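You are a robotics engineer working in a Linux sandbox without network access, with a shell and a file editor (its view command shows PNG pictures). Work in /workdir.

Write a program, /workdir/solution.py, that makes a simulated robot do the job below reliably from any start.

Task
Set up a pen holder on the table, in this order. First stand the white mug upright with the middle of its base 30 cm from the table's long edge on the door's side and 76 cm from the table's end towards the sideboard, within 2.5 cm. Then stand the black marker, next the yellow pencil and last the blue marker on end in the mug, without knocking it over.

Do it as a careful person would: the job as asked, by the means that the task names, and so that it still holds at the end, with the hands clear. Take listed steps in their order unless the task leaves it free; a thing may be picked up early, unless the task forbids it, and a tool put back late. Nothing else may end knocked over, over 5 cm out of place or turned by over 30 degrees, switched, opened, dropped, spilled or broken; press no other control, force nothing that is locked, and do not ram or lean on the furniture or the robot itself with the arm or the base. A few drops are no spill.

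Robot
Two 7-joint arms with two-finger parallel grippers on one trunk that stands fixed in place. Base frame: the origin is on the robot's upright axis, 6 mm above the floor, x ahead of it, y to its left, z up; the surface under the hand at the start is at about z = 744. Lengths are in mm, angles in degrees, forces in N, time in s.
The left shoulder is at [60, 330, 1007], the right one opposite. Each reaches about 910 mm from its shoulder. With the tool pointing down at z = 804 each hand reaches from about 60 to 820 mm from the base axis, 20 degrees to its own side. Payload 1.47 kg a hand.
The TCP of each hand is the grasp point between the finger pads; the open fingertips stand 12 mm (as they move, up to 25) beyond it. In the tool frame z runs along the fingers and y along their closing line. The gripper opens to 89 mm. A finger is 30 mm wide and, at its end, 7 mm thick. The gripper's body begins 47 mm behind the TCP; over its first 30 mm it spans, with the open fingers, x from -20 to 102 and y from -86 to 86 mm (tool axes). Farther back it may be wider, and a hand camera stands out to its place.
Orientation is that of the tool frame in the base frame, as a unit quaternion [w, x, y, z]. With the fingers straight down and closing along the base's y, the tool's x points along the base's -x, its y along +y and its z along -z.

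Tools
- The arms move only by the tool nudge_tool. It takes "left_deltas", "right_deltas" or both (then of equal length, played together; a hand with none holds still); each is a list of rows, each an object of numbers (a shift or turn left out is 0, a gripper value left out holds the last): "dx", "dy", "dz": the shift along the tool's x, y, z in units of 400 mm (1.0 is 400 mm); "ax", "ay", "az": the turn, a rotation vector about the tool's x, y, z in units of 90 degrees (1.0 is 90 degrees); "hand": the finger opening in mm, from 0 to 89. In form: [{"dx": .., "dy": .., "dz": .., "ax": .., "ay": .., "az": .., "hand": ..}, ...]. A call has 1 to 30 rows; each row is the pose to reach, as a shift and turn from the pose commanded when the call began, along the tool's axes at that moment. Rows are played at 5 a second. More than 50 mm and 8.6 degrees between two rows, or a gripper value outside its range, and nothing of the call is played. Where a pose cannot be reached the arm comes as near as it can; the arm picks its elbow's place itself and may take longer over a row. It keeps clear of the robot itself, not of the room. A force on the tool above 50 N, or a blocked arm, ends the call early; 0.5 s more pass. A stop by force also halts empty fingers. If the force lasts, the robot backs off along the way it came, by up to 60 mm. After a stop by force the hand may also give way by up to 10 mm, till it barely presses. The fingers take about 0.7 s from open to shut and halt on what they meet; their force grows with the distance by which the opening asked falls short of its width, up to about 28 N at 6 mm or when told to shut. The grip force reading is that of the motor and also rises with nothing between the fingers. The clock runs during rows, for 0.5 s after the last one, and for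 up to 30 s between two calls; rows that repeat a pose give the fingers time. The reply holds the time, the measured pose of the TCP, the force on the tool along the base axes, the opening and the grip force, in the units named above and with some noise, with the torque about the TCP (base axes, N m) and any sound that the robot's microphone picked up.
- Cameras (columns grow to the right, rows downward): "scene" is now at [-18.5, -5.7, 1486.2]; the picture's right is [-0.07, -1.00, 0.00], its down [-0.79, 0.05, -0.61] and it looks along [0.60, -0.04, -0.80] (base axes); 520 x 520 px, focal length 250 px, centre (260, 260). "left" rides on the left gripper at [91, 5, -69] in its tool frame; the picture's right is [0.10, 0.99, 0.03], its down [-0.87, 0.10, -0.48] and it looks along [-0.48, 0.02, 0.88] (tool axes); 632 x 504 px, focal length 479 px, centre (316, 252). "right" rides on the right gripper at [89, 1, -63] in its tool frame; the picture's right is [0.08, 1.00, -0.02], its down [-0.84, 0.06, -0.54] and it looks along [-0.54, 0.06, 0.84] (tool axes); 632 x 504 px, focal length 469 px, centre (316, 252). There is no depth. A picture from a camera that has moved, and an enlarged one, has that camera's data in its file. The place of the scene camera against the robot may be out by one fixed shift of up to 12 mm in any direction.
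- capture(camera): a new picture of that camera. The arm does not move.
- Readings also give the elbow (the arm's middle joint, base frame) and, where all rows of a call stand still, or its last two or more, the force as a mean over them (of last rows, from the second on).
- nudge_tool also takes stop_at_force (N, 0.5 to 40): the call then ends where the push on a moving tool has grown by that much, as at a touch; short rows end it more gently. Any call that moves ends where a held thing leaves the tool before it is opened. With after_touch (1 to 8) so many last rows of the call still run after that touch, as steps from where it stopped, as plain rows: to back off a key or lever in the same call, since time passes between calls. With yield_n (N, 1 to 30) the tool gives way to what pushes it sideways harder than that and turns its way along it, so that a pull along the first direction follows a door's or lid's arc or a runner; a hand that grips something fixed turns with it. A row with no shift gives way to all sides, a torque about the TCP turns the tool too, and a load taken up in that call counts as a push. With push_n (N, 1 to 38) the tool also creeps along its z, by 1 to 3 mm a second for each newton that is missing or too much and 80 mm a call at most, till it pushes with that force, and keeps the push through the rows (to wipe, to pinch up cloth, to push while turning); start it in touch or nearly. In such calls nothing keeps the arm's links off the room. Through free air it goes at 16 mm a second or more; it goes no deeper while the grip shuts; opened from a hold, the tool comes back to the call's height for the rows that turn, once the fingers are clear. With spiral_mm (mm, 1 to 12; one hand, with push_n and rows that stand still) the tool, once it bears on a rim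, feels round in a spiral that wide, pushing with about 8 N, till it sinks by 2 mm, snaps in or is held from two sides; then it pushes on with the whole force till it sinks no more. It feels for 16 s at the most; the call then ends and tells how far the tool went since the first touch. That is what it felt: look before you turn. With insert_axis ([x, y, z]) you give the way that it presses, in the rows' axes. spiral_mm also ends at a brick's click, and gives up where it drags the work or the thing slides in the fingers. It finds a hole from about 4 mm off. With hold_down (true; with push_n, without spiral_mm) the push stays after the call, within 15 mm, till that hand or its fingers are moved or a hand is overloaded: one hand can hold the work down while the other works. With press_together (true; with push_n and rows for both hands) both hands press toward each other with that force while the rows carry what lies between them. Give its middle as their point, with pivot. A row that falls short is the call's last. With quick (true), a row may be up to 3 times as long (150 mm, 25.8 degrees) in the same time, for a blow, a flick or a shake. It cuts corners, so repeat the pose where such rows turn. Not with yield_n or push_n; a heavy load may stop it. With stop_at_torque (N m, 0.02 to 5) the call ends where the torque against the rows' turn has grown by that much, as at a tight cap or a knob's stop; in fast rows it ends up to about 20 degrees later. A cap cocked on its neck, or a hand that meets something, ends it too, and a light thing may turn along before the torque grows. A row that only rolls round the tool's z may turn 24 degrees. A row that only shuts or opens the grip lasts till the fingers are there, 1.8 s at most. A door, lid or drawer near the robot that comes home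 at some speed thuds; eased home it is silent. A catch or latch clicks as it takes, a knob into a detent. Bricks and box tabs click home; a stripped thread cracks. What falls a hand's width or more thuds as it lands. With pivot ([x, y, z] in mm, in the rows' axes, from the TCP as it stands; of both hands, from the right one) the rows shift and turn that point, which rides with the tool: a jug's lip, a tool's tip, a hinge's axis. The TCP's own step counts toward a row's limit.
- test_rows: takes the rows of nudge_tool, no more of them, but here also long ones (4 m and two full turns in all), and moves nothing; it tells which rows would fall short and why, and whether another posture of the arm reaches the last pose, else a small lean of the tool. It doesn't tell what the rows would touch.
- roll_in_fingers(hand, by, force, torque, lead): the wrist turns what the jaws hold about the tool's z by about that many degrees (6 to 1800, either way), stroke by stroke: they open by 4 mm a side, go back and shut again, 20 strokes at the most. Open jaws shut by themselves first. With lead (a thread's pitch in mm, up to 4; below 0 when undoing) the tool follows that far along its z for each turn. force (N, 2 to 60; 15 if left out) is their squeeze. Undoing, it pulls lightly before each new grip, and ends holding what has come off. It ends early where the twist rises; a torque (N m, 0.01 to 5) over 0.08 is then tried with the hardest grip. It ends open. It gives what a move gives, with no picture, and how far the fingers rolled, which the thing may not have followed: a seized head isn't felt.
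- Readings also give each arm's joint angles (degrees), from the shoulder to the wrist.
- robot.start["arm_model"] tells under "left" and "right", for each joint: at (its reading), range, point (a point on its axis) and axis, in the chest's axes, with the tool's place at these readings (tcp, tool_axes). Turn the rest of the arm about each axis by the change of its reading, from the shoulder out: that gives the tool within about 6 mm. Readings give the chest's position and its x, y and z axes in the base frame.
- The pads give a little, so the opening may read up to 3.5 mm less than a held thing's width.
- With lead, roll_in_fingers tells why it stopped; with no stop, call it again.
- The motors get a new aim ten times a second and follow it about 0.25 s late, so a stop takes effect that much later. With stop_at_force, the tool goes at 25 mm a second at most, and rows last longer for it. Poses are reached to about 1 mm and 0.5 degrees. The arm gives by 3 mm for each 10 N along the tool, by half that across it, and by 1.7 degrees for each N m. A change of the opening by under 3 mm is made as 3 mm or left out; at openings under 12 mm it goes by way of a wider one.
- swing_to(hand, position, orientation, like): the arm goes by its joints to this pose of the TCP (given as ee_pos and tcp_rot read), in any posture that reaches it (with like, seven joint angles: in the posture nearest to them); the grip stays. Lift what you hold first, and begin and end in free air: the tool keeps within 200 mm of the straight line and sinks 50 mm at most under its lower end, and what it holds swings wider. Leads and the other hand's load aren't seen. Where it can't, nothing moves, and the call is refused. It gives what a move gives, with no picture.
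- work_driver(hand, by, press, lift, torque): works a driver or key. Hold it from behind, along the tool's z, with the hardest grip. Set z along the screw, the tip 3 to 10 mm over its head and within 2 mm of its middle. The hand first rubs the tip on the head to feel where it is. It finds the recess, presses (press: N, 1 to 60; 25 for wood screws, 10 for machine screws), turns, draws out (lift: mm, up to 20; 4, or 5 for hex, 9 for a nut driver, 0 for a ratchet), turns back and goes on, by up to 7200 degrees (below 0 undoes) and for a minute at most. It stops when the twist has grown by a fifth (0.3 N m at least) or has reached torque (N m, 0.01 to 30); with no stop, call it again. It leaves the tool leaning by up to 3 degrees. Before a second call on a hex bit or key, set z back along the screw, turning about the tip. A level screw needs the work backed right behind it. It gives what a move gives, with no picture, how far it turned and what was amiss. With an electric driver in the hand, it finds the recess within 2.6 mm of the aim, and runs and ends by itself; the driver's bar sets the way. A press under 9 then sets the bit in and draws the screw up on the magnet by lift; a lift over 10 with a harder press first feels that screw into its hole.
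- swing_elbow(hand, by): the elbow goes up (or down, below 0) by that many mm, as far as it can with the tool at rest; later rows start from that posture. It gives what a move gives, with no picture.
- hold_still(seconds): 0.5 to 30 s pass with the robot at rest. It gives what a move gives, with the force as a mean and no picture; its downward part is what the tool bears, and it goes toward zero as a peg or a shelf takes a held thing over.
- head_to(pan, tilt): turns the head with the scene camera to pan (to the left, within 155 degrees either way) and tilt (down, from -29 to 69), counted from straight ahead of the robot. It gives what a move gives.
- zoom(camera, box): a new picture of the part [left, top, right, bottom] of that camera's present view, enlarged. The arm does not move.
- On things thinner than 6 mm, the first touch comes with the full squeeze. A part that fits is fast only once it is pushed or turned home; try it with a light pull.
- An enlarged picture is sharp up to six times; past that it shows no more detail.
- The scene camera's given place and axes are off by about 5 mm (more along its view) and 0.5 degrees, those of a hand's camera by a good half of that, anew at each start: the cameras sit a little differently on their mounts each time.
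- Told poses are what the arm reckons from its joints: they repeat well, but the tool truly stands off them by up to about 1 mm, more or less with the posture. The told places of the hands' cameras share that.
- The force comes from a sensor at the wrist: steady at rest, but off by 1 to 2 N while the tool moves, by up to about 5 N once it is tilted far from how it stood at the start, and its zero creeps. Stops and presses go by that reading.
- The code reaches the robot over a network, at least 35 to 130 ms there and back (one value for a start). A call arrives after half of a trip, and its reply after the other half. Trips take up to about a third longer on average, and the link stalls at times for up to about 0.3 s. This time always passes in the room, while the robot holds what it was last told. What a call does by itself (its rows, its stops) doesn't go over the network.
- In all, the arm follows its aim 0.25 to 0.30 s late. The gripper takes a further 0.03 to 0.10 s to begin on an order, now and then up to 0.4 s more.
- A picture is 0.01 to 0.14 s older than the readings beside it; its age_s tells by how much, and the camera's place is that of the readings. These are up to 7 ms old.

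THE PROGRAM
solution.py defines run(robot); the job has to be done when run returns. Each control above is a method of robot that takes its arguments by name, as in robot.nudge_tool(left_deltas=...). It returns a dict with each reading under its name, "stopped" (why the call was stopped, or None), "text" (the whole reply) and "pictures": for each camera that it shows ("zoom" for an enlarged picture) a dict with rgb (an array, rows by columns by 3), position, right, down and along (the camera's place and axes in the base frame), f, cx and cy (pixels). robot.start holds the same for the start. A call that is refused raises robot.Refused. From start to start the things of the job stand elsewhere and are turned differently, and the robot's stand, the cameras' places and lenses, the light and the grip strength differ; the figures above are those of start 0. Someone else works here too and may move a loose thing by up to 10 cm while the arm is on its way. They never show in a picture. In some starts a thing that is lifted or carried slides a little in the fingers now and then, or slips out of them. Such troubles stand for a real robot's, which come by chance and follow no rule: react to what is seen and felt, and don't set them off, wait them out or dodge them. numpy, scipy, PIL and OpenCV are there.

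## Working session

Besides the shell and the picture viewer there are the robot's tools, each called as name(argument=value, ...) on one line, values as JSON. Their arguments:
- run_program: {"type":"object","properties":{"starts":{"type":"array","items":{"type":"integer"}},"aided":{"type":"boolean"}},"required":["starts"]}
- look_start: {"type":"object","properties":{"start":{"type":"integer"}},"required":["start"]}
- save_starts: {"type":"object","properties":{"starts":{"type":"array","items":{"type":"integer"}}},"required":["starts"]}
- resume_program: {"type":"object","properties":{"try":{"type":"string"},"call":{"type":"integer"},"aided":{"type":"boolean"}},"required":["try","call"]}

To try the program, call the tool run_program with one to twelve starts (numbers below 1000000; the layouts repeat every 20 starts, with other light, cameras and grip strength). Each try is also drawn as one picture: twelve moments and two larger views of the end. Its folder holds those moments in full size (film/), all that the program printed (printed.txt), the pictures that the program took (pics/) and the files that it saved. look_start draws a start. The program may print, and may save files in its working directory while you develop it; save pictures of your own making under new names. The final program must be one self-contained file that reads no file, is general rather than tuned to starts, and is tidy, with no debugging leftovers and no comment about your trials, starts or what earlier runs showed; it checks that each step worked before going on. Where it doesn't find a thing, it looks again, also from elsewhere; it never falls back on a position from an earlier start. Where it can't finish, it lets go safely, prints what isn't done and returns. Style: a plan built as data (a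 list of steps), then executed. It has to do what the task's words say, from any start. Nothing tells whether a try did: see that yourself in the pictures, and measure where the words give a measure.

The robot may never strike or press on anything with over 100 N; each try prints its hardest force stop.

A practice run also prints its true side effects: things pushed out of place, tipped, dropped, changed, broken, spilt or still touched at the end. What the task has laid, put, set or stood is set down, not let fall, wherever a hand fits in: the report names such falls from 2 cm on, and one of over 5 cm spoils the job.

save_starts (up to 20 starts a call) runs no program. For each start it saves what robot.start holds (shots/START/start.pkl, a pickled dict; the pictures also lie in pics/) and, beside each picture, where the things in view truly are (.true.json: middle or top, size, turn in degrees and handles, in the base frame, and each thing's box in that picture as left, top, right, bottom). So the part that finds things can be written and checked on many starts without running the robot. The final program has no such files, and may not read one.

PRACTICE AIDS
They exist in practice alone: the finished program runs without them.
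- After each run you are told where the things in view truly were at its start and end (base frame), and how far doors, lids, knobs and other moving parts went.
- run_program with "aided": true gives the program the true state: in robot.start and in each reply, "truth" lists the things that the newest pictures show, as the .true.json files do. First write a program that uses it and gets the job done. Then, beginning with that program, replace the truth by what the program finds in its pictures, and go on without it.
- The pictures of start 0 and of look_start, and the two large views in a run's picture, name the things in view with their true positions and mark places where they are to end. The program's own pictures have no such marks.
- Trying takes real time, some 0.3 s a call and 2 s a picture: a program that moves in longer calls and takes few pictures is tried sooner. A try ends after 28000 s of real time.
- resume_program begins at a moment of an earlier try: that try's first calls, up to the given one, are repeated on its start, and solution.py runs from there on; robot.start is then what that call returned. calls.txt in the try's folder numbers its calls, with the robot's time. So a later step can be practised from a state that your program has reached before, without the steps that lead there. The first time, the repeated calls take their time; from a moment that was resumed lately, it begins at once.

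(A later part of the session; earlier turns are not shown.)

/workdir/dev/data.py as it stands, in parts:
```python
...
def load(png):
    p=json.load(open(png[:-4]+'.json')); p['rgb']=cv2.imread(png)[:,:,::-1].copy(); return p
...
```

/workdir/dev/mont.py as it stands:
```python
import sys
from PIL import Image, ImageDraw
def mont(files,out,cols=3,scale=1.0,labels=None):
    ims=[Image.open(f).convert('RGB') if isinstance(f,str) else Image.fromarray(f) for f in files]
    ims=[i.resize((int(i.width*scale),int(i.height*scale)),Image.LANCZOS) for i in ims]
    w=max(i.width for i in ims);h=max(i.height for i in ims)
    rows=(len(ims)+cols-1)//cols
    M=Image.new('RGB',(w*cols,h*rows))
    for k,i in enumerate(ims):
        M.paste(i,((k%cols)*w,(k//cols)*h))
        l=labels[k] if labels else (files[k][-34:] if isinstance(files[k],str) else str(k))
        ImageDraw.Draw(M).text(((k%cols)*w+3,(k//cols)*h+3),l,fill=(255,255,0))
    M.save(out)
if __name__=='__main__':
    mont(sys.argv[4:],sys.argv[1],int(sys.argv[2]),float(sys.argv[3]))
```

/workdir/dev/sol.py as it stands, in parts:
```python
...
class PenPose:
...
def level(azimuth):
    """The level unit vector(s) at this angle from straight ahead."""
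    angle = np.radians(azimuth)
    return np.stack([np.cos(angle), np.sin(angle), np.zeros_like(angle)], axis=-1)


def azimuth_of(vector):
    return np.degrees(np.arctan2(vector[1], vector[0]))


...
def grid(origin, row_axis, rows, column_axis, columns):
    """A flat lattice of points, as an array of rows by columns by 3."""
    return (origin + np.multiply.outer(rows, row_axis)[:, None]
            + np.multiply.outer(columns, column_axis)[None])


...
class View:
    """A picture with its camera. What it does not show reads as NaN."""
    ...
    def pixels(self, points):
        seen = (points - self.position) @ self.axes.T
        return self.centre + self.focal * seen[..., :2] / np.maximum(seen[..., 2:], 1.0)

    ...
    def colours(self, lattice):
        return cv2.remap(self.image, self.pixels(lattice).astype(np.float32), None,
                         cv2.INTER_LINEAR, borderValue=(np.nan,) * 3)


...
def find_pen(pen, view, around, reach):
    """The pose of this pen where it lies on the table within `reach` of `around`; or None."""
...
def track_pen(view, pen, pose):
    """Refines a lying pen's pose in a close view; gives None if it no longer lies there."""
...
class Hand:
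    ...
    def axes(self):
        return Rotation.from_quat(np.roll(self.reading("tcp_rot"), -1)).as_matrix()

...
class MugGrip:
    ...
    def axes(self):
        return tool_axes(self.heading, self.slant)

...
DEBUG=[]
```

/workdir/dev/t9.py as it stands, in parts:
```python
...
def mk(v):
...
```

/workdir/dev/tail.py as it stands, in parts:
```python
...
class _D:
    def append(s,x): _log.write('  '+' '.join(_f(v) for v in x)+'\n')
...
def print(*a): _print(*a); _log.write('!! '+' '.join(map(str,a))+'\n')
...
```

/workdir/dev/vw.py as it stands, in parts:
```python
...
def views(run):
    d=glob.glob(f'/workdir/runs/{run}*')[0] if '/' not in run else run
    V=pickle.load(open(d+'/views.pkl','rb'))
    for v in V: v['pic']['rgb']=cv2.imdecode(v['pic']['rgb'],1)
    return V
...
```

run_program(starts=[40,41,42,43,44,45,46,47,48,49], aided=false)

```text
start 40: the program ran to its end; ended at 396 s after 241 calls; force stops 0; side effects: none; picture: runs/018_start40/film.png
truly, at the start (base frame, mm): enamel mug middle [486.0, -273.0, 784.0], turned -11.0 degrees; table top top [807.0, -67.0, 744.0], turned -92.0 degrees; marker pen middle [429.0, 256.0, 753.0], turned -33.0 degrees; pencil middle [486.0, -23.0, 748.0], turned 0.0 degrees; marker pen middle [363.0, -284.0, 753.0], turned -100.0 degrees; pliers middle [757.0, 220.0, 752.0], turned 25.0 degrees; sanding block middle [667.0, 381.0, 759.0], turned -75.0 degrees
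truly, at the end (base frame, mm): enamel mug middle [658.0, -62.0, 784.0], turned -12.0 degrees; table top top [807.0, -67.0, 744.0], turned -92.0 degrees; marker pen middle [672.0, -57.0, 816.0], turned 1.0 degrees; pencil middle [608.0, -58.0, 834.0], turned 0.0 degrees; marker pen middle [633.0, -34.0, 816.0], turned -69.0 degrees; ruler middle [413.0, -566.0, 746.0], turned -72.0 degrees; lid middle [625.0, -770.0, 954.0], turned -55.0 degrees; water bottle middle [625.0, -770.0, 851.0], turned -55.0 degrees
truly, parts that move: dial turns from 0 (shut) to 355 (open) degrees: 0 at the start, 0 to 0 on the way, 0 at the end; lighter trigger slides from 0 (shut) to 8 (open) mm: -0 at the start, -0 to -0 on the way, -0 at the end; lighter gas slide slides from 0 (shut) to 12 (open) mm: 0.1 at the start, 0.1 to 0.1 on the way, 0.1 at the end; red strip turns from 0 (shut) to -41 (open) degrees: -0.2 at the start, -0.2 to -0.2 on the way, -0.2 at the end; red strip turns from 0 (shut) to -41 (open) degrees: -0.2 at the start, -0.2 to -0.2 on the way, -0.2 at the end; red strip turns from 0 (shut) to -41 (open) degrees: 0.1 at the start, 0.1 to 0.1 on the way, 0.1 at the end; B-marked fuel tab turns from 0 (shut) to 100 (open) degrees: 0 at the start, 0 to 0 on the way, 0 at the end; red strip turns from 0 (shut) to -41 (open) degrees: -0.3 at the start, -0.3 to -0.3 on the way, -0.3 at the end
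Setback: the yellow pencil is not to be seen under the hand.
The pen holder is set up.

start 41: the program ran to its end; ended at 344 s after 232 calls; force stops 0; side effects: none; picture: runs/018_start41/film.png
truly, at the start (base frame, mm): enamel mug middle [584.0, -281.0, 787.0], turned 8.0 degrees; table top top [857.0, -148.0, 747.0], turned -97.0 degrees; marker pen middle [477.0, 144.0, 756.0], turned 83.0 degrees; pencil middle [621.0, 145.0, 751.0], turned 25.0 degrees; marker pen middle [556.0, -24.0, 756.0], turned 171.0 degrees; dial middle [729.0, -281.0, 795.0], turned to 0.0 degrees (shut 0.0, open 355.0); long gas lighter middle [614.0, -513.0, 758.0], turned -97.0 degrees; lighter gas slide middle [633.0, -489.0, 770.0], slid to 0.1 (shut 0.0, open 12.0); lighter trigger middle [615.0, -493.0, 757.0], slid to -0.0 (shut 0.0, open 8.0)
truly, at the end (base frame, mm): enamel mug middle [709.0, -125.0, 787.0], turned 10.0 degrees; table top top [857.0, -148.0, 747.0], turned -97.0 degrees; marker pen middle [716.0, -111.0, 819.0], turned -140.0 degrees; pencil middle [659.0, -127.0, 836.0], turned 2.0 degrees; marker pen middle [696.0, -156.0, 818.0], turned -92.0 degrees; ruler middle [465.0, -604.0, 748.0], turned -97.0 degrees
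truly, parts that move: dial turns from 0 (shut) to 355 (open) degrees: 0 at the start, 0 to 0 on the way, 0 at the end; lighter gas slide slides from 0 (shut) to 12 (open) mm: 0.1 at the start, 0.1 to 0.1 on the way, 0.1 at the end; lighter trigger slides from 0 (shut) to 8 (open) mm: -0 at the start, -0 to -0 on the way, -0 at the end; kitchen scale tare button slides from 0 (shut) to 2 (open) mm: -0 at the start, -0 to -0 on the way, -0 at the end; red strip turns from 0 (shut) to -41 (open) degrees: 0 at the start, 0 to 0 on the way, 0 at the end; red strip turns from 0 (shut) to -40 (open) degrees: 0 at the start, 0 to 0 on the way, 0 at the end; red strip turns from 0 (shut) to -40 (open) degrees: 0 at the start, 0 to 0 on the way, 0 at the end; red strip turns from 0 (shut) to -40 (open) degrees: 0 at the start, 0 to 0 on the way, 0 at the end
Setback: the mug is no longer where it was seen.
The pen holder is set up.

start 42: the program ran to its end; ended at 335 s after 216 calls; force stops 0; side effects: none; picture: runs/018_start42/film.png
truly, at the start (base frame, mm): enamel mug middle [632.0, -215.0, 793.0], turned 9.0 degrees; table top top [885.0, 16.0, 754.0], turned -87.0 degrees; marker pen middle [525.0, 35.0, 763.0], turned 118.0 degrees; pencil middle [793.0, 251.0, 757.0], turned -175.0 degrees; marker pen middle [486.0, -173.0, 763.0], turned -36.0 degrees
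truly, at the end (base frame, mm): enamel mug middle [737.0, 6.0, 793.0], turned 4.0 degrees; table top top [885.0, 16.0, 754.0], turned -87.0 degrees; marker pen middle [749.0, 6.0, 825.0], turned -180.0 degrees; pencil middle [686.0, 1.0, 843.0], turned -169.0 degrees; marker pen middle [709.0, 30.0, 825.0], turned -58.0 degrees; ruler middle [565.0, -541.0, 755.0], turned -90.0 degrees
truly, parts that move: dial turns from 0 (shut) to 355 (open) degrees: 0 at the start, 0 to 0 on the way, 0 at the end; lighter trigger slides from 0 (shut) to 8 (open) mm: -0 at the start, -0 to -0 on the way, -0 at the end; lighter gas slide slides from 0 (shut) to 12 (open) mm: 0.1 at the start, 0.1 to 0.1 on the way, 0.1 at the end; red strip turns from 0 (shut) to -41 (open) degrees: -0.3 at the start, -0.3 to -0.3 on the way, -0.3 at the end; red strip turns from 0 (shut) to -41 (open) degrees: -0.2 at the start, -0.2 to -0.2 on the way, -0.2 at the end; red strip turns from 0 (shut) to -41 (open) degrees: 0.1 at the start, 0.1 to 0.1 on the way, 0.1 at the end; red strip turns from 0 (shut) to -41 (open) degrees: 0.2 at the start, 0.2 to 0.2 on the way, 0.2 at the end; red strip turns from 0 (shut) to -41 (open) degrees: -0.2 at the start, -0.2 to -0.2 on the way, -0.2 at the end
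The pen holder is set up.

start 43: the program ran to its end; ended at 653 s after 480 calls; force stops 0; side effects: none; picture: runs/018_start43/film.png
truly, at the start (base frame, mm): enamel mug middle [415.0, -98.0, 796.0], turned -8.0 degrees; table top top [814.0, -24.0, 756.0], turned -92.0 degrees; marker pen middle [615.0, 155.0, 766.0], turned 1.0 degrees; pencil middle [479.0, 220.0, 760.0], turned 166.0 degrees; marker pen middle [516.0, 40.0, 766.0], turned -45.0 degrees; sanding block middle [637.0, 438.0, 771.0], turned -43.0 degrees; pliers middle [736.0, 282.0, 764.0], turned -18.0 degrees
truly, at the end (base frame, mm): enamel mug middle [664.0, -26.0, 796.0], turned -13.0 degrees; table top top [814.0, -24.0, 756.0], turned -92.0 degrees; marker pen middle [676.0, -23.0, 828.0], turned -178.0 degrees; pencil middle [479.0, 220.0, 760.0], turned 166.0 degrees; marker pen middle [516.0, 40.0, 766.0], turned -45.0 degrees; ruler middle [464.0, -514.0, 758.0], turned -92.0 degrees; lid middle [673.0, -721.0, 966.0], turned -82.0 degrees; safety goggles middle [648.0, 638.0, 796.0], turned -75.0 degrees
truly, parts that move: lighter trigger slides from 0 (shut) to 8 (open) mm: -0 at the start, -0 to -0 on the way, -0 at the end; lighter gas slide slides from 0 (shut) to 12 (open) mm: 0.1 at the start, 0.1 to 0.1 on the way, 0.1 at the end; kitchen scale tare button slides from 0 (shut) to 2 (open) mm: -0 at the start, -0 to -0 on the way, -0 at the end; dial turns from 0 (shut) to 355 (open) degrees: 0 at the start, 0 to 0 on the way, 0 at the end; red strip turns from 0 (shut) to -41 (open) degrees: -0.2 at the start, -0.2 to -0.2 on the way, -0.2 at the end; red strip turns from 0 (shut) to -41 (open) degrees: -0.2 at the start, -0.2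 to -0.2 on the way, -0.2 at the end; red strip turns from 0 (shut) to -41 (open) degrees: -0.2 at the start, -0.2 to -0.2 on the way, -0.2 at the end; red strip turns from 0 (shut) to -41 (open) degrees: -0.2 at the start, -0.2 to -0.2 on the way, -0.2 at the end
Setback: the mug is no longer where it was seen.
Setback: the yellow pencil is not to be seen under the hand.
Setback: the yellow pencil is not to be seen under the hand.
Setback: the yellow pencil is not to be seen under the hand.
Setback: the yellow pencil is not to be seen under the hand.
Setback: the yellow pencil is not to be seen under the hand.
Setback: the yellow pencil is not to be seen under the hand.
Setback: the yellow pencil is not to be seen under the hand.
Setback: the yellow pencil is not to be seen under the hand.
Setback: the yellow pencil is not to be seen under the hand.
Setback: the yellow pencil is not to be seen under the hand.
Setback: the yellow pencil is not to be seen under the hand.
Setback: the yellow pencil is not to be seen under the hand.
Setback: the yellow pencil is not to be seen under the hand.
Setback: the yellow pencil is not to be seen under the hand.
Not done: stand the yellow pencil in the mug; stand the blue marker in the mug

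start 44: the program ran to its end; ended at 354 s after 228 calls; force stops 0; side effects: none; picture: runs/018_start44/film.png
truly, at the start (base frame, mm): enamel mug middle [478.0, -205.0, 787.0], turned 21.0 degrees; table top top [865.0, 128.0, 747.0], turned -84.0 degrees; marker pen middle [486.0, 461.0, 756.0], turned 21.0 degrees; pencil middle [613.0, 440.0, 751.0], turned -77.0 degrees; marker pen middle [505.0, 105.0, 756.0], turned -5.0 degrees
truly, at the end (base frame, mm): enamel mug middle [717.0, 111.0, 787.0], turned 16.0 degrees; table top top [865.0, 128.0, 747.0], turned -84.0 degrees; marker pen middle [727.0, 91.0, 819.0], turned 144.0 degrees; pencil middle [668.0, 107.0, 837.0], turned -3.0 degrees; marker pen middle [681.0, 88.0, 818.0], turned 59.0 degrees; safety goggles middle [631.0, 721.0, 785.0], turned -55.0 degrees
truly, parts that move: dial turns from 0 (shut) to 355 (open) degrees: 0 at the start, 0 to 0 on the way, 0 at the end; lighter gas slide slides from 0 (shut) to 12 (open) mm: 0.1 at the start, 0.1 to 0.1 on the way, 0.1 at the end; lighter trigger slides from 0 (shut) to 8 (open) mm: -0 at the start, -0 to -0 on the way, -0 at the end; red strip turns from 0 (shut) to -41 (open) degrees: -0.3 at the start, -0.3 to -0.3 on the way, -0.3 at the end; red strip turns from 0 (shut) to -41 (open) degrees: -0.2 at the start, -0.2 to -0.2 on the way, -0.2 at the end; red strip turns from 0 (shut) to -41 (open) degrees: 0.2 at the start, 0.2 to 0.2 on the way, 0.2 at the end; red strip turns from 0 (shut) to -41 (open) degrees: -0.2 at the start, -0.2 to -0.2 on the way, -0.2 at the end; red strip turns from 0 (shut) to -40 (open) degrees: -0 at the start, -0 to -0 on the way, -0 at the end
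Setback: the mug is no longer where it was seen.
The pen holder is set up.

start 45: the program ran to its end; ended at 400 s after 264 calls; force stops 0; side effects: none; picture: runs/018_start45/film.png
truly, at the start (base frame, mm): enamel mug middle [565.0, -303.0, 793.0], turned -10.0 degrees; table top top [846.0, -138.0, 753.0], turned -96.0 degrees; marker pen middle [416.0, -63.0, 762.0], turned 76.0 degrees; pencil middle [598.0, 256.0, 757.0], turned 13.0 degrees; marker pen middle [446.0, -366.0, 762.0], turned -102.0 degrees
truly, at the end (base frame, mm): enamel mug middle [703.0, -121.0, 793.0], turned -20.0 degrees; table top top [846.0, -138.0, 753.0], turned -96.0 degrees; marker pen middle [712.0, -101.0, 825.0], turned -155.0 degrees; pencil middle [653.0, -117.0, 842.0], turned 1.0 degrees; marker pen middle [679.0, -90.0, 824.0], turned -75.0 degrees; ruler middle [489.0, -560.0, 754.0], turned -123.0 degrees; snuffer cup middle [578.0, -725.0, 801.0], turned -67.0 degrees; lid middle [649.0, -831.0, 963.0], turned -73.0 degrees
truly, parts that move: lighter trigger slides from 0 (shut) to 8 (open) mm: -0 at the start, -0 to -0 on the way, -0 at the end; lighter gas slide slides from 0 (shut) to 12 (open) mm: 0.1 at the start, 0.1 to 0.1 on the way, 0.1 at the end; dial turns from 0 (shut) to 355 (open) degrees: 0 at the start, 0 to 0 on the way, 0 at the end; red strip turns from 0 (shut) to -40 (open) degrees: 0 at the start, 0 to 0 on the way, 0 at the end; red strip turns from 0 (shut) to -40 (open) degrees: 0 at the start, 0 to 0 on the way, 0 at the end; red strip turns from 0 (shut) to -41 (open) degrees: 1.1 at the start, 1.1 to 1.1 on the way, 1.1 at the end; B-marked fuel tab turns from 0 (shut) to 100 (open) degrees: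 0 at the start, 0 to 0 on the way, 0 at the end; red strip turns from 0 (shut) to -41 (open) degrees: 1.1 at the start, 1.1 to 1.1 on the way, 1.1 at the end
Setback: the mug is no longer where it was seen.
Setback: the mug has slipped out of the fingers.
Setback: the yellow pencil has slipped out of the fingers.
The pen holder is set up.

start 46: the program ran to its end; ended at 355 s after 213 calls; force stops 0; side effects: none; picture: runs/018_start46/film.png
truly, at the start (base frame, mm): enamel mug middle [484.0, -226.0, 795.0], turned 23.0 degrees; table top top [823.0, 68.0, 755.0], turned -86.0 degrees; marker pen middle [554.0, 152.0, 764.0], turned -89.0 degrees; pencil middle [437.0, 79.0, 759.0], turned 146.0 degrees; marker pen middle [598.0, -181.0, 764.0], turned 101.0 degrees; lighter trigger middle [635.0, -321.0, 765.0], slid to -0.0 (shut 0.0, open 8.0); lighter gas slide middle [653.0, -325.0, 778.0], slid to 0.1 (shut 0.0, open 12.0); long gas lighter middle [626.0, -339.0, 765.0], turned -119.0 degrees; dial middle [727.0, -87.0, 803.0], turned to 0.0 degrees (shut 0.0, open 355.0); ruler middle [460.0, -472.0, 756.0], turned -86.0 degrees; kitchen timer middle [727.0, -87.0, 772.0], turned -89.0 degrees
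truly, at the end (base frame, mm): enamel mug middle [672.0, 59.0, 795.0], turned 23.0 degrees; table top top [823.0, 68.0, 755.0], turned -86.0 degrees; marker pen middle [688.0, 53.0, 826.0], turned -179.0 degrees; pencil middle [622.0, 56.0, 844.0], turned 180.0 degrees; marker pen middle [650.0, 72.0, 819.0], turned 106.0 degrees; ruler middle [460.0, -472.0, 756.0], turned -86.0 degrees; safety goggles middle [627.0, 696.0, 790.0], turned -71.0 degrees
truly, parts that move: lighter trigger slides from 0 (shut) to 8 (open) mm: -0 at the start, -0 to -0 on the way, -0 at the end; lighter gas slide slides from 0 (shut) to 12 (open) mm: 0.1 at the start, 0.1 to 0.1 on the way, 0.1 at the end; dial turns from 0 (shut) to 355 (open) degrees: 0 at the start, 0 to 0 on the way, 0 at the end; red strip turns from 0 (shut) to -41 (open) degrees: -0.2 at the start, -0.2 to -0.2 on the way, -0.2 at the end; red strip turns from 0 (shut) to -41 (open) degrees: 0.2 at the start, 0.2 to 0.2 on the way, 0.2 at the end; red strip turns from 0 (shut) to -41 (open) degrees: -0.2 at the start, -0.2 to -0.2 on the way, -0.2 at the end; red strip turns from 0 (shut) to -41 (open) degrees: -0.2 at the start, -0.2 to -0.2 on the way, -0.2 at the end; red strip turns from 0 (shut) to -40 (open) degrees: 0 at the start, 0 to 0 on the way, 0 at the end
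The pen holder is set up.

start 47: the program ran to its end; ended at 330 s after 212 calls; force stops 0; side effects: none; picture: runs/018_start47/film.png
truly, at the start (base frame, mm): enamel mug middle [448.0, -322.0, 784.0], turned 7.0 degrees; table top top [809.0, -39.0, 744.0], turned -90.0 degrees; marker pen middle [407.0, 240.0, 753.0], turned -12.0 degrees; pencil middle [539.0, 311.0, 747.0], turned -57.0 degrees; marker pen middle [445.0, -75.0, 753.0], turned 19.0 degrees; long gas lighter middle [623.0, -401.0, 754.0], turned -87.0 degrees; lighter gas slide middle [638.0, -373.0, 767.0], slid to 0.1 (shut 0.0, open 12.0); lighter trigger middle [621.0, -380.0, 754.0], slid to -0.0 (shut 0.0, open 8.0)
truly, at the end (base frame, mm): enamel mug middle [661.0, -40.0, 784.0], turned 4.0 degrees; marker pen middle [673.0, -42.0, 816.0], turned 179.0 degrees; pencil middle [611.0, -42.0, 833.0], turned 1.0 degrees; marker pen middle [634.0, -17.0, 815.0], turned -63.0 degrees; ruler middle [475.0, -539.0, 745.0], turned -90.0 degrees; safety goggles middle [622.0, 620.0, 778.0], turned -53.0 degrees; lid middle [690.0, -739.0, 954.0], turned -80.0 degrees
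truly, parts that move: lighter gas slide slides from 0 (shut) to 12 (open) mm: 0.1 at the start, 0.1 to 0.1 on the way, 0.1 at the end; lighter trigger slides from 0 (shut) to 8 (open) mm: -0 at the start, -0 to -0 on the way, -0 at the end; kitchen scale tare button slides from 0 (shut) to 2 (open) mm: -0 at the start, -0 to -0 on the way, -0 at the end; dial turns from 0 (shut) to 355 (open) degrees: 0 at the start, 0 to 0 on the way, 0 at the end; red strip turns from 0 (shut) to -41 (open) degrees: -0.3 at the start, -0.3 to -0.3 on the way, -0.3 at the end; red strip turns from 0 (shut) to -41 (open) degrees: 0.1 at the start, 0.1 to 0.1 on the way, 0.1 at the end; red strip turns from 0 (shut) to -41 (open) degrees: -0.2 at the start, -0.2 to -0.2 on the way, -0.2 at the end; red strip turns from 0 (shut) to -41 (open) degrees: 0.2 at the start, 0.2 to 0.2 on the way, 0.2 at the end
The pen holder is set up.

start 48: the program ran to its end; ended at 421 s after 260 calls; force stops 0; side effects: none; picture: runs/018_start48/film.png
truly, at the start (base frame, mm): enamel mug middle [537.0, -170.0, 798.0], turned 22.0 degrees; table top top [827.0, 131.0, 758.0], turned -83.0 degrees; marker pen middle [609.0, 228.0, 767.0], turned 18.0 degrees; pencil middle [451.0, 486.0, 762.0], turned 167.0 degrees; marker pen middle [514.0, 40.0, 767.0], turned 98.0 degrees
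truly, at the end (base frame, mm): enamel mug middle [680.0, 116.0, 798.0], turned 18.0 degrees; marker pen middle [695.0, 108.0, 829.0], turned -179.0 degrees; pencil middle [630.0, 111.0, 848.0], turned 180.0 degrees; marker pen middle [659.0, 122.0, 818.0], turned 103.0 degrees; safety goggles middle [573.0, 768.0, 797.0], turned -102.0 degrees; sanding block middle [604.0, 549.0, 773.0], turned -85.0 degrees
truly, parts that move: dial turns from 0 (shut) to 355 (open) degrees: 0 at the start, 0 to 0 on the way, 0 at the end; lighter trigger slides from 0 (shut) to 8 (open) mm: -0 at the start, -0 to -0 on the way, -0 at the end; lighter gas slide slides from 0 (shut) to 12 (open) mm: 0.1 at the start, 0.1 to 0.1 on the way, 0.1 at the end; red strip turns from 0 (shut) to -41 (open) degrees: 0.7 at the start, 0.7 to 0.7 on the way, 0.7 at the end; red strip turns from 0 (shut) to -41 (open) degrees: 0.3 at the start, 0.3 to 0.3 on the way, 0.3 at the end; red strip turns from 0 (shut) to -41 (open) degrees: 0.5 at the start, 0.5 to 0.5 on the way, 0.5 at the end; red strip turns from 0 (shut) to -41 (open) degrees: 0 at the start, 0 to 0 on the way, 0 at the end; red strip turns from 0 (shut) to -41 (open) degrees: 0 at the start, 0 to 0 on the way, 0 at the end
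Setback: the mug is no longer where it was seen.
Setback: the mug has slipped out of the fingers.
The pen holder is set up.

start 49: the program ran to its end; ended at 337 s after 211 calls; force stops 0; side effects: none; picture: runs/018_start49/film.png
truly, at the start (base frame, mm): enamel mug middle [575.0, -255.0, 786.0], turned 8.0 degrees; table top top [869.0, -4.0, 746.0], turned -91.0 degrees; marker pen middle [546.0, 0.0, 756.0], turned 75.0 degrees; pencil middle [500.0, 237.0, 750.0], turned -104.0 degrees; marker pen middle [460.0, -182.0, 756.0], turned 119.0 degrees
truly, at the end (base frame, mm): enamel mug middle [723.0, 0.0, 786.0], turned 3.0 degrees; marker pen middle [735.0, -1.0, 818.0], turned 178.0 degrees; pencil middle [672.0, -2.0, 836.0], turned 178.0 degrees; marker pen middle [694.0, -24.0, 818.0], turned -122.0 degrees; ruler middle [562.0, -496.0, 748.0], turned -100.0 degrees; lid middle [701.0, -715.0, 956.0], turned -100.0 degrees
truly, parts that move: lighter trigger slides from 0 (shut) to 8 (open) mm: -0 at the start, -0 to -0 on the way, -0 at the end; lighter gas slide slides from 0 (shut) to 12 (open) mm: 0.1 at the start, 0.1 to 0.1 on the way, 0.1 at the end; dial turns from 0 (shut) to 355 (open) degrees: 0 at the start, 0 to 0 on the way, 0 at the end; red strip turns from 0 (shut) to -41 (open) degrees: -0.2 at the start, -0.2 to -0.2 on the way, -0.2 at the end; red strip turns from 0 (shut) to -41 (open) degrees: -0.2 at the start, -0.2 to -0.2 on the way, -0.2 at the end; red strip turns from 0 (shut) to -41 (open) degrees: -0.2 at the start, -0.2 to -0.2 on the way, -0.2 at the end; red strip turns from 0 (shut) to -41 (open) degrees: -0.2 at the start, -0.2 to -0.2 on the way, -0.2 at the end; red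 strip turns from 0 (shut) to -41 (open) degrees: -0.3 at the start, -0.3 to -0.3 on the way, -0.3 at the end
The pen holder is set up.
```

```bash
cd /workdir && ls runs/018_start43; ls runs/018_start43/pics | head -150 | tr '\n' ' '; sed -n 125,175p runs/018_start43/calls.txt | cut -c1-170; cat dev/vw.py
```

```text
calls.txt
film
film.png
pics
printed.txt
solution.py
000_left.json 000_left.png 000_right.json 000_right.png 000_scene.json 000_scene.png 010_left.json 010_left.png 016_left.json 016_left.png 020_left.json 020_left.png 026_right.json 026_right.png 033_right.json 033_right.png 036_right.json 036_right.png 040_right.json 040_right.png 051_scene.json 051_scene.png 052_zoom.json 052_zoom.png 053_zoom.json 053_zoom.png 054_zoom.json 054_zoom.png 059_right.json 059_right.png 063_scene.json 063_scene.png 064_zoom.json 064_zoom.png 065_scene.json 065_scene.png 066_zoom.json 066_zoom.png 067_zoom.json 067_zoom.png 068_zoom.json 068_zoom.png 073_right.json 073_right.png 080_right.json 080_right.png 082_right.json 082_right.png 086_scene.json 086_scene.png 087_zoom.json 087_zoom.png 088_scene.json 088_scene.png 089_zoom.json 089_zoom.png 090_zoom.json 090_zoom.png 091_zoom.json 091_zoom.png 097_left.json 097_left.png 100_left.json 100_left.png 116_left.json 116_left.png 121_scene.json 121_scene.png 122_zoom.json 122_zoom.png 123_scene.json 123_scene.png 124_zoom.json 124_zoom.png 125_zoom.json 125_zoom.png 126_zoom.json 126_zoom.png 129_left.json 129_left.png 137_right.json 137_right.png 140_right.json 140_right.png 150_scene.json 150_scene.png 151_zoom.json 151_zoom.png 156_scene.json 156_scene.png 157_zoom.json 157_zoom.png 166_right.json 166_right.png 169_scene.json 169_scene.png 170_zoom.json 170_zoom.png 171_scene.json 171_scene.png 172_zoom.json 172_zoom.png 173_zoom.json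 173_zoom.png 174_zoom.json 174_zoom.png 177_left.json 177_left.png 179_left.json 179_left.png 187_right.json 187_right.png 193_right.json 193_right.png 196_scene.json 196_scene.png 197_zoom.json 197_zoom.png 198_scene.json 198_scene.png 199_zoom.json 199_zoom.png 200_zoom.json 200_zoom.png 201_zoom.json 201_zoom.png 204_left.json 204_left.png 212_right.json 212_right.png 217_right.json 217_right.png 221_scene.json 221_scene.png 222_zoom.json 222_zoom.png 223_scene.json 223_scene.png 224_zoom.json 224_zoom.png 225_zoom.json 225_zoom.png 226_zoom.json 226_zoom.png 229_left.json 229_left.png 231_left.json 231_left.png 239_right.json 239_right.png 125 202.6 s zoom
126 204.4 s nudge_tool
127 211.9 s nudge_tool
128 215.1 s nudge_tool
129 215.2 s capture
130 215.3 s zoom
131 217.0 s nudge_tool
132 218.7 s nudge_tool
133 220.8 s nudge_tool
134 222.3 s nudge_tool
135 224.1 s swing_to
136 225.8 s swing_to
137 227.5 s nudge_tool
138 227.6 s capture
139 230.0 s swing_to
140 232.1 s swing_to
141 232.2 s capture
142 232.4 s zoom
143 232.5 s capture
144 232.7 s zoom
145 232.8 s zoom
146 233.0 s zoom
147 236.9 s swing_to
148 238.3 s swing_to
149 238.5 s capture
150 239.8 s swing_to
151 240.0 s capture
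152 242.7 s swing_to
153 244.6 s swing_to
154 246.5 s nudge_tool
155 248.7 s swing_to
156 251.2 s swing_to
157 253.0 s swing_to
158 253.1 s capture
159 254.8 s nudge_tool
160 256.9 s swing_to
161 258.8 s swing_to
162 260.4 s nudge_tool
163 260.6 s capture
164 262.8 s swing_to
165 264.7 s swing_to
166 264.8 s capture
167 265.0 s zoom
168 265.2 s capture
169 265.3 s zoom
170 265.4 s zoom
171 265.6 s zoom
172 270.1 s swing_to
173 271.5 s swing_to
174 271.6 s capture
175 274.3 s swing_to
import sys,pickle,cv2,numpy as np,glob
sys.path.insert(0,'/workdir/dev')
from mont import mont
def views(run):
    d=glob.glob(f'/workdir/runs/{run}*')[0] if '/' not in run else run
    V=pickle.load(open(d+'/views.pkl','rb'))
    for v in V: v['pic']['rgb']=cv2.imdecode(v['pic']['rgb'],1)
    return V
if __name__=='__main__':
    V=views(sys.argv[1]); ks=[int(k) for k in sys.argv[4:]]
    mont([V[k]['pic']['rgb'] for k in ks],'/tmp/v.png',int(sys.argv[2]),float(sys.argv[3]),[str(k) for k in ks])
```

```bash
cd /workdir && ls runs/018_start43/pics | grep -E '(left|right).png' | tail -n +22 | tr '\n' ' '
cat > dev/pv.py <<'E'
import sys,glob,json,cv2,numpy as np
sys.path.insert(0,'/workdir/dev')
from mont import mont
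def pic(run,k):
    f=glob.glob(f'/workdir/runs/{run}/pics/{int(k):03d}_*.png')[0]
    p=json.load(open(f[:-4]+'.json')); p['rgb']=cv2.imread(f)[...,::-1].copy(); return p
if __name__=='__main__':
    ks=sys.argv[4:]
    mont([pic(sys.argv[1],k)['rgb'] for k in ks],'/tmp/v.png',int(sys.argv[2]),float(sys.argv[3]),ks)
E
cat runs/018_start43/pics/179_left.json; python dev/pv.py 018_start43 2 1 177 179 229 231
```

```text
179_left.png 187_right.png 193_right.png 204_left.png 212_right.png 217_right.png 229_left.png 231_left.png 239_right.png 244_right.png 255_left.png 257_left.png 260_left.png 264_left.png 277_left.png 279_left.png 282_left.png 286_left.png 299_left.png 301_left.png 309_right.png 314_right.png 325_left.png 327_left.png 334_right.png 340_right.png 351_left.png 353_left.png 355_left.png 360_left.png 367_left.png 379_left.png 381_left.png 388_right.png 394_right.png 405_left.png 407_left.png 414_right.png 420_right.png 431_left.png 433_left.png 436_left.png 440_left.png 452_left.png 454_left.png 457_left.png 461_left.png 473_left.png 475_left.png 480_left.png 486_left.png 499_left.png 501_left.png 506_left.png 512_left.png {"position": [454.8, 110.2, 1116.7], "right": [-0.4853, -0.8744, -0.0032], "down": [-0.8663, 0.4804, 0.1369], "along": [-0.1182, 0.0693, -0.9906], "f": 414.9, "cx": 316.0, "cy": 252.0, "age_s": 0.028}
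```

View /tmp/v.png

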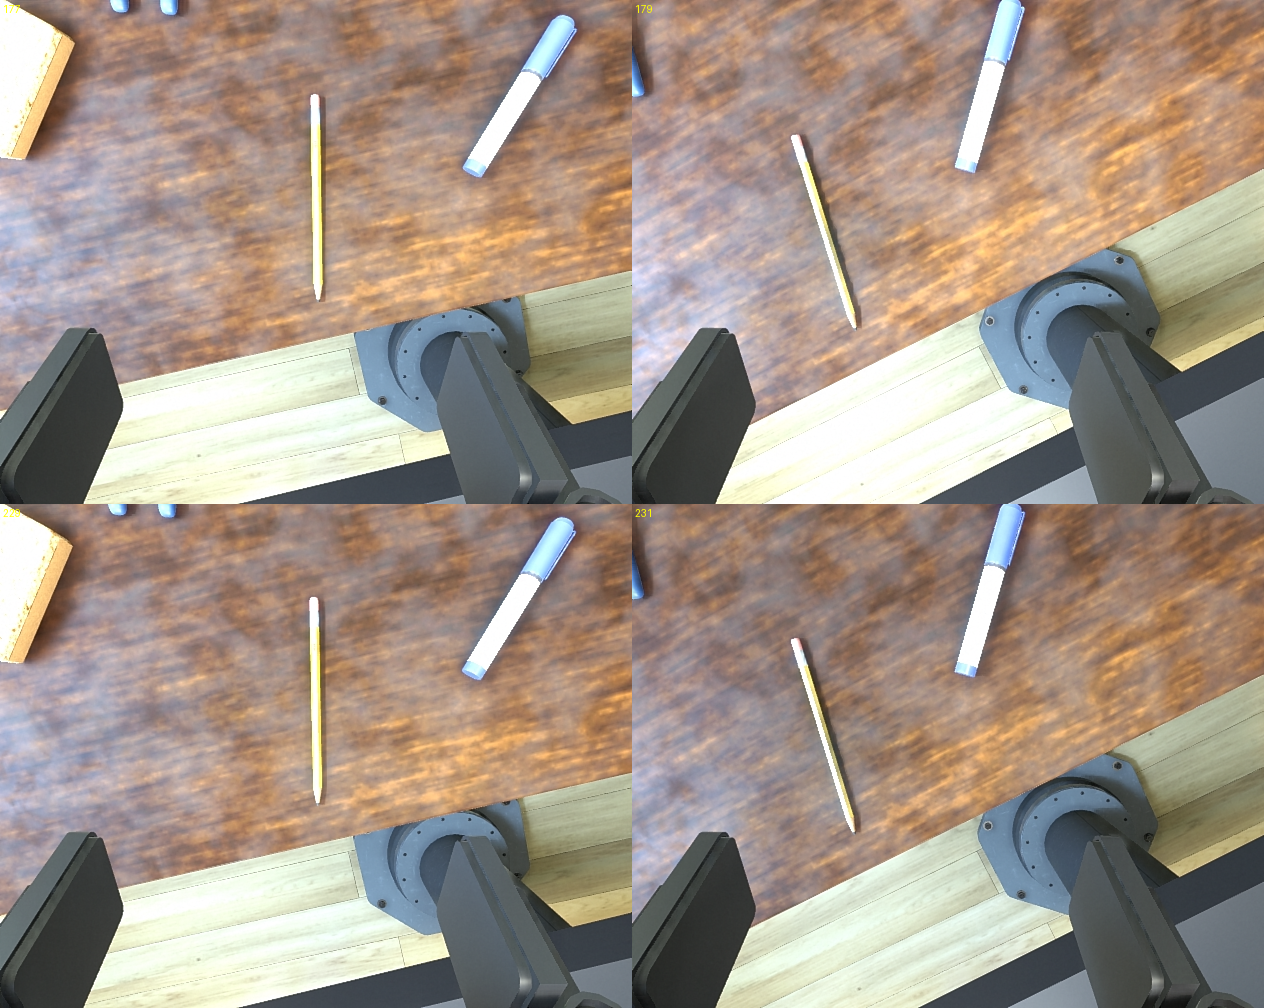

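```bash
cd /workdir && python dev/pv.py 018_start43 3 0.7 187 239 260 282 355 436
cat > dev/t20.py <<'E'
import sys; sys.path.insert(0,'/workdir/dev')
import numpy as np, sol as S
from pv import pic
np.set_printoptions(precision=2,suppress=True)
def show(tag):
    print(tag,' | '.join(' '.join(f'{v:.2f}' if isinstance(v,(float,np.floating)) else str(v) for v in d) for d in S.DEBUG)); S.DEBUG.clear()
run='018_start43'; z=756.3
true=S.PenPose(np.array([479,220,z+3.7]),S.level(166.))
for k in (177,179,204,229,231):
    v=S.View(pic(run,k)); p=S.find_pen(S.PENCIL,v,np.array([479,220,z]),140); show(f'{k} {p and (p.middle,S.azimuth_of(p.to_head))}')
for k in (187,212,239,260,282,309,334,355,388,436):
    v=S.View(pic(run,k)); p=S.track_pen(v,S.PENCIL,true); show(f'{k} {p and (p.middle,S.azimuth_of(p.to_head))}')
E
python dev/t20.py | cut -c1-420
```

```text
177 None width 7.25 0.37 | bar [474. 217. 760.] 0.37 | width 5.12 0.53 | bar [496. 213. 760.] 0.53 | width 7.25 0.53 | bar [455. 224. 760.] 0.53 | width 7.62 0.67 | bar [521. 208. 760.] 0.67
179 (array([476.85, 219.68, 760.  ]), np.float64(166.10701566940827)) width 7.75 0.87 | bar [477. 220. 760.] 0.87 | ends 0.27 0.47 171.00 | pencil 0.25 0.22 0.54 | best 0.87 0.25 0.22 0.54 | width 7.75 0.83 | bar [496. 215. 760.] 0.83 | ends 0.26 0.47 171.00 | pencil 0.25 0.23 0.59 | width 7.75 0.87 | bar [461. 224. 760.] 0.87 | ends 0.28 0.47 171.00 | pencil 0.25 0.22 0.53 | width 7.75 0.80 | bar [518. 210. 760.] 0.
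204 None width 5.75 0.73 | bar [474. 218. 760.] 0.73 | width 6.88 0.63 | bar [494. 213. 760.] 0.63 | width 4.38 0.60 | bar [453. 223. 760.] 0.60 | width 7.75 0.57 | bar [514. 210. 760.] 0.57 | width 9.12 0.73 | bar [547. 202. 760.] 0.73
229 None width 8.75 0.73 | bar [475. 220. 760.] 0.73 | width 8.50 0.40 | bar [494. 213. 760.] 0.40 | width 8.75 0.67 | bar [455. 224. 760.] 0.67 | width 8.62 0.70 | bar [521. 208. 760.] 0.70 | width 8.38 0.37 | bar [549. 203. 760.] 0.37
231 (array([476.77, 219.39, 760.  ]), np.float64(166.07411967170347)) width 7.75 1.00 | bar [477. 219. 760.] 1.00 | ends 0.32 0.57 171.00 | pencil 0.28 0.26 0.63 | best 1.00 0.28 0.26 0.63 | width 7.75 0.93 | bar [496. 215. 760.] 0.93 | ends 0.31 0.57 171.00 | pencil 0.28 0.26 0.65 | width 7.75 0.97 | bar [461. 223. 760.] 0.97 | ends 0.33 0.57 171.00 | pencil 0.27 0.26 0.61 | width 7.75 0.83 | bar [434. 230. 760.] 0.
187 None width 7.00 0.53 | ends 0.41 0.49 169.50 | track 0.53 [-0.53 -2.14  0.  ] [ 0.24 -0.06  0.  ]
212 None width 3.00 0.37 | ends 0.00 0.18 172.00 | track 0.37 [-1.25 -4.97  0.  ] False
239 None width 3.00 0.33 | ends 0.13 0.17 172.00 | track 0.33 [-1.24 -4.92  0.  ] [ 6.3  -1.61  0.  ]
260 None width 3.00 0.43 | ends 0.00 0.13 172.00 | track 0.43 [-0.75 -3.02  0.  ] False
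282 (array([480.65, 217.3 , 760.  ]), np.float64(167.72287934620405)) width 5.25 0.63 | ends 0.13 0.55 163.50 | track 0.63 [-0.55 -2.22  0.  ] [ 2.2  -0.48  0.  ]
309 None width 3.25 0.50 | ends 0.17 0.22 167.50 | track 0.50 [-1.24 -4.91  0.  ] [ 0.73 -0.19  0.  ]
334 (array([481.21, 215.46, 760.  ]), np.float64(167.40303009222342)) width 5.12 0.60 | ends 0.10 0.46 163.50 | track 0.60 [-0.96 -3.83  0.  ] [ 3.17 -0.71  0.  ]
355 (array([476.99, 218.12, 760.  ]), np.float64(166.11786440538995)) width 9.00 1.00 | ends 0.25 0.50 172.00 | track 1.00 [-0.56 -2.24  0.  ] [-1.46  0.36  0.  ]
388 None width 3.00 0.37 | ends 0.00 0.14 172.00 | track 0.37 [-1.27 -5.04  0.  ] False
436 None width 2.50 0.00 | ends 0.00 0.12 172.00 | track 0.00 [-0.77 -3.1   0.  ] False
```

View /tmp/v.png

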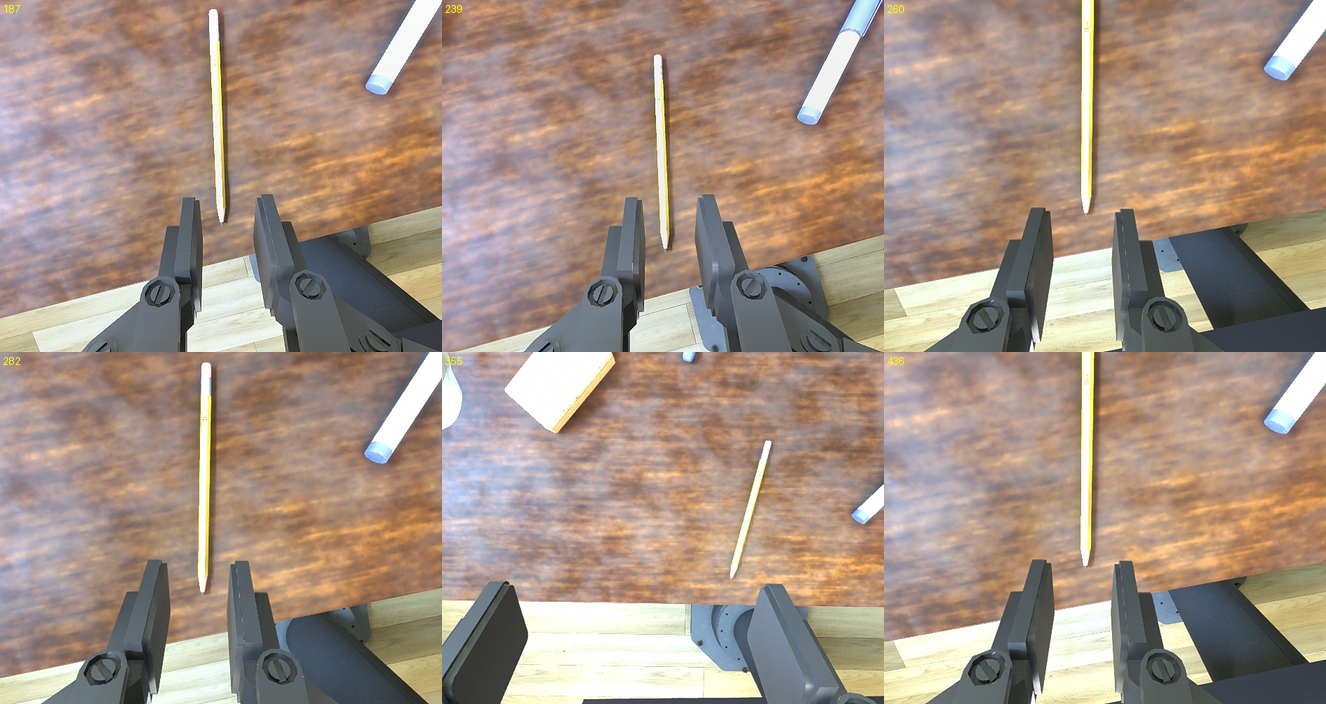

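```bash
cd /workdir && cat dev/t8.py; echo ------; cat dev/t10.py; ls runs | wc -l; ls runs/*/views.pkl | wc -l; nproc; ls shots | wc -l
```

```text
import sys,glob,re,numpy as np
sys.path.insert(0,'/workdir/dev')
import sol
from sol import *
from vw import views
from t9 import mk
from multiprocessing import Pool
cv2.setNumThreads(1)
np.set_printoptions(precision=2,suppress=True)
def job(d):
    V=views(d); out=[]; seen=set(); n=0
    for k,v in enumerate(V):
        if v['cam']=='scene' or v['goal'] is None or v['mug'] is None: continue
        view=mk(v); z=v['z']
        if view.position[2]<z+280 or any(v['loads'].values()): continue
        if v['cam']=='zoom' and view.focal>1000: continue
        h,w=view.image.shape[:2]
        ray=np.r_[(np.array([w/2,h/2])-view.centre)/view.focal,1]@view.axes
        c=view.position+ray*(z-view.position[2])/ray[2]
        tp=[t for t in v['truth'] if t['name']!='enamel mug']
        key=(v['cam'],tuple((c/60).round()),tuple(tuple((np.array(t['centre'])/20).round()) for t in v['truth']))
        if key in seen: continue
        seen.add(key)
        reach=300
        view.hide_post(v['mug'],80,43)
        finds={}
        for pen in PENS:
            sol.DEBUG.clear()
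            p=find_pen(pen,view,c,reach)
            if p is not None and 300+(p.middle-v['goal'])@v['across']>10: finds[pen]=(p,[x for x in sol.DEBUG if x[0]=='best'][-1])
            if pen is BLACK_MARKER: dm=list(sol.DEBUG)
            if pen is PENCIL: dp=list(sol.DEBUG)
        lying=[t for t in tp if t['centre'][2]<z+20]
        for pen,(p,b) in finds.items():
            if not any(norm(np.array(t['centre'])-p.middle)<26 and t['name'][:3]==pen.name.split()[1][:3] for t in lying):
                out.append(('FALSE',d[-11:],k,v['cam'],pen.colour,p.middle.round()[:2],np.array([b[1],*b[2:]],float)))
        for t in lying:
            m=np.array(t['centre']); e=m+np.outer(np.linspace(-1,1,9),level(t['yaw']))*(95 if t['name']=='pencil' else 75)
            if abs(m-c).max()>reach-30 or not np.isfinite(view.colours(e[None])).all(): continue
            n+=1
            who=[pen.colour for pen,(p,b) in finds.items() if norm(m-p.middle)<26]
            if len(who)!=1:
                D=dp if t['name']=='pencil' else dm; s=''
                for i,x in enumerate(D):
                    if x[0]=='bar' and norm(x[1]-m)<35: s+=f' bar {x[2]:.2f}'+(str(np.array(D[i+2][1:],float)) if i+2<len(D) and D[i+2][0] in('cap','pencil') else '')
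                out.append(('MISS',d[-11:],k,v['cam'],t['name'][:3],m.round()[:2],who,s))
    return out,n
if __name__=='__main__':
    R=Pool(2).map(job,sorted(sum((glob.glob(f'/workdir/runs/{a}*') for a in sys.argv[1:]),[])))
    print(sum(n for _,n in R),'cases')
    for o,_ in R:
        for r in o: print(*r)
------
import sys,pickle,numpy as np
sys.path.insert(0,'/workdir/dev')
import sol
from sol import *
from t9 import mk
np.set_printoptions(precision=2,suppress=True)
P=pickle.load(open('/tmp/pens.pkl','rb')); pts=[]; ends=[]; errs={}
for d,k,t,z,v in P:
    view=mk(v); m=np.array(t['centre']); who=[]
    for pen in ((PENCIL,) if t['name']=='pencil' else (BLACK_MARKER,BLUE_MARKER)):
        sol.DEBUG.clear(); p=find_pen(pen,view,at_height(m,z),25)
        if p is not None and norm(p.middle-m)<30:
            who.append(pen.colour); errs.setdefault((t['name'],v['cam']=='zoom'),[]).append(((p.middle-m)@level(t['yaw']),p.to_head@level(t['yaw'])))
    ends+=[(t['name']=='pencil',*x[1:]) for x in sol.DEBUG if x[0]=='width'][:1]
    caps=[x for x in sol.DEBUG if x[0]=='cap']
    if caps: pts.append(caps[0][3:5])
    if len(who)!=1: print(d,k,v['cam'],t['name'],m[:2].round(),who,[np.round(x[2] if x[0]=='bar' else x[1:],2) for x in sol.DEBUG[:3]])
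for k,e in errs.items():
    e=np.array(e); print(k,len(e),np.percentile(e[:,0],[0,5,50,95,100]),'flipped',min((e[:,1]>0).sum(),(e[:,1]<0).sum()))
im=np.full((500,500,3),255,np.uint8)
for g in np.arange(-0.5,2,0.5):
    c=int((g+0.5)*200); cv2.line(im,(c,0),(c,499),(200,)*3); cv2.line(im,(0,c),(499,c),(200,)*3); cv2.putText(im,str(g),(c,12),0,.4,0); cv2.putText(im,str(g),(0,c),0,.4,0)
for b,dk in pts: cv2.circle(im,(int((b+.5)*200),int((dk+.5)*200)),2,(0,0,0),-1)
cv2.imwrite('/tmp/v.png',im)
ends=np.array(ends)
for p in (0,1): print(np.percentile(ends[ends[:,0]==p,1:],[0,2,10,50,90,98,100],axis=0).T)
79
53
2
20
```

```bash
cd /workdir && cat dev/t9.py | head -30
cat > dev/t21.py <<'E'
# collects every view of a lying pen (close or far) with its true pose, cropped to keep it small
import sys,glob,pickle,numpy as np,os
sys.path.insert(0,'/workdir/dev')
from sol import *
from vw import views
from t9 import mk
from pv import pic
out=[]
def add(tag,view,name,m,yaw,cam):
    e=m+np.outer(np.linspace(-1,1,30),level(yaw))*(72 if name=='pencil' else 55)
    vis=np.isfinite(view.colours(e[None])[0,:,0]).mean()
    if vis<0.7: return
    box=view.pixels(grid(m,level(yaw),np.array([-130,130.]),level(yaw+90),np.array([-50,50.])).reshape(-1,3))
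    lo=np.clip(box.min(0).astype(int),0,None); hi=box.max(0).astype(int)+1
    v=copy.copy(view); v.image=view.image[lo[1]:hi[1],lo[0]:hi[0]].astype(np.float16); v.centre=view.centre-lo
    out.append((tag,name,cam,m,yaw,vis,v))
for d in sorted(glob.glob('/workdir/runs/*')):
    if not os.path.exists(d+'/views.pkl'): continue
    try: V=views(d)
    except Exception as ex: print(d,ex); continue
    seen=set()
    for k,v in enumerate(V):
        if v['cam']=='scene' or 'read' not in v: continue
        view=mk(v)
        for t in v['truth']:
            if t['name']!='pencil' or t['foot_top_z'][1]-t['foot_top_z'][0]>10 or t['centre'][2]>v['z']+22: continue
            key=(tuple((view.position/30).round()),tuple((view.axes[2]*10).round()),tuple((view.centre/50).round()),tuple((np.array(t['centre'])/20).round()))
            if key in seen: continue
            seen.add(key); add(f"{d.split('/')[-1]} {k}",view,'pencil',np.array(t['centre']),t['yaw'],v['cam'])
for k in (177,179,204,229,231,187,212,239,260,282,309,334,355,388,436,172,173):
    add(f'018_start43 {k}',View(pic('018_start43',k)),'pencil',np.array([477,219,760.]),166.,'zoom' if k in(172,173) else 'hand')
pickle.dump(out,open('/tmp/pencils.pkl','wb')); print(len(out))
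E
time python dev/t21.py; ls -la /tmp/pencils.pkl
```

```text
# collect unoccluded crops of lying pens
import sys,glob,pickle,numpy as np
sys.path.insert(0,'/workdir/dev')
from sol import *
from vw import views
def mk(v):
    view=View(v['pic'])
    if v['cam'] in('left','right'):
        r=v['read']; h=v['cam']; ax=Rotation.from_quat(np.roll(r[h+'_tcp_rot'],-1)).as_matrix()
        profile = [(-1, FINGERTIP + 2), (9, FINGERTIP + 2), (34, -12), (44, -45), (-1, -45)]
        for side in (1,-1):
            view.hide(np.array(r[h+'_ee_pos'])+np.array([(x, side * (r[h+'_gripper_width'] / 2 + y), z) for y, z in profile for x in (-18, 18)])@ax.T)
    if v['mug'] is not None: view.hide_post(v['mug'],80,43)
    return view
if __name__=='__main__':
    out=[]
    for d in sorted(sum((glob.glob(f'/workdir/runs/{a}*') for a in sys.argv[1:]),[])):
        V=views(d); seen=set()
        for k,v in enumerate(V):
            if v['cam']=='scene' or any(v['loads'].values()): continue
            z=V[-1]['z']; view=mk(v)
            if view.position[2]<z+280 or (v['cam']=='zoom' and view.focal>1000): continue
            for t in v['truth']:
                m=np.array(t['centre'])
                if t['name']=='enamel mug' or m[2]>z+14: continue
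                e=m+np.outer(np.linspace(-1,1,19),level(t['yaw']))*(95 if t['name']=='pencil' else 75)
                if not np.isfinite(view.colours(np.array([e+s*level(t['yaw']+90) for s in(-14,14)]))).all(): continue
                key=(v['cam'],tuple((view.position/40).round()),tuple((view.axes[2]*8).round()),tuple((m/20).round()))
                if key in seen: continue
                seen.add(key); out.append((d.split('/')[-1],k,t,z,v))
480
-rw-r--r-- 1 agent agent 227031131 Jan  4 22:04 /tmp/pencils.pkl
real	0m51.020s
user	0m47.933s
sys	0m2.260s
```

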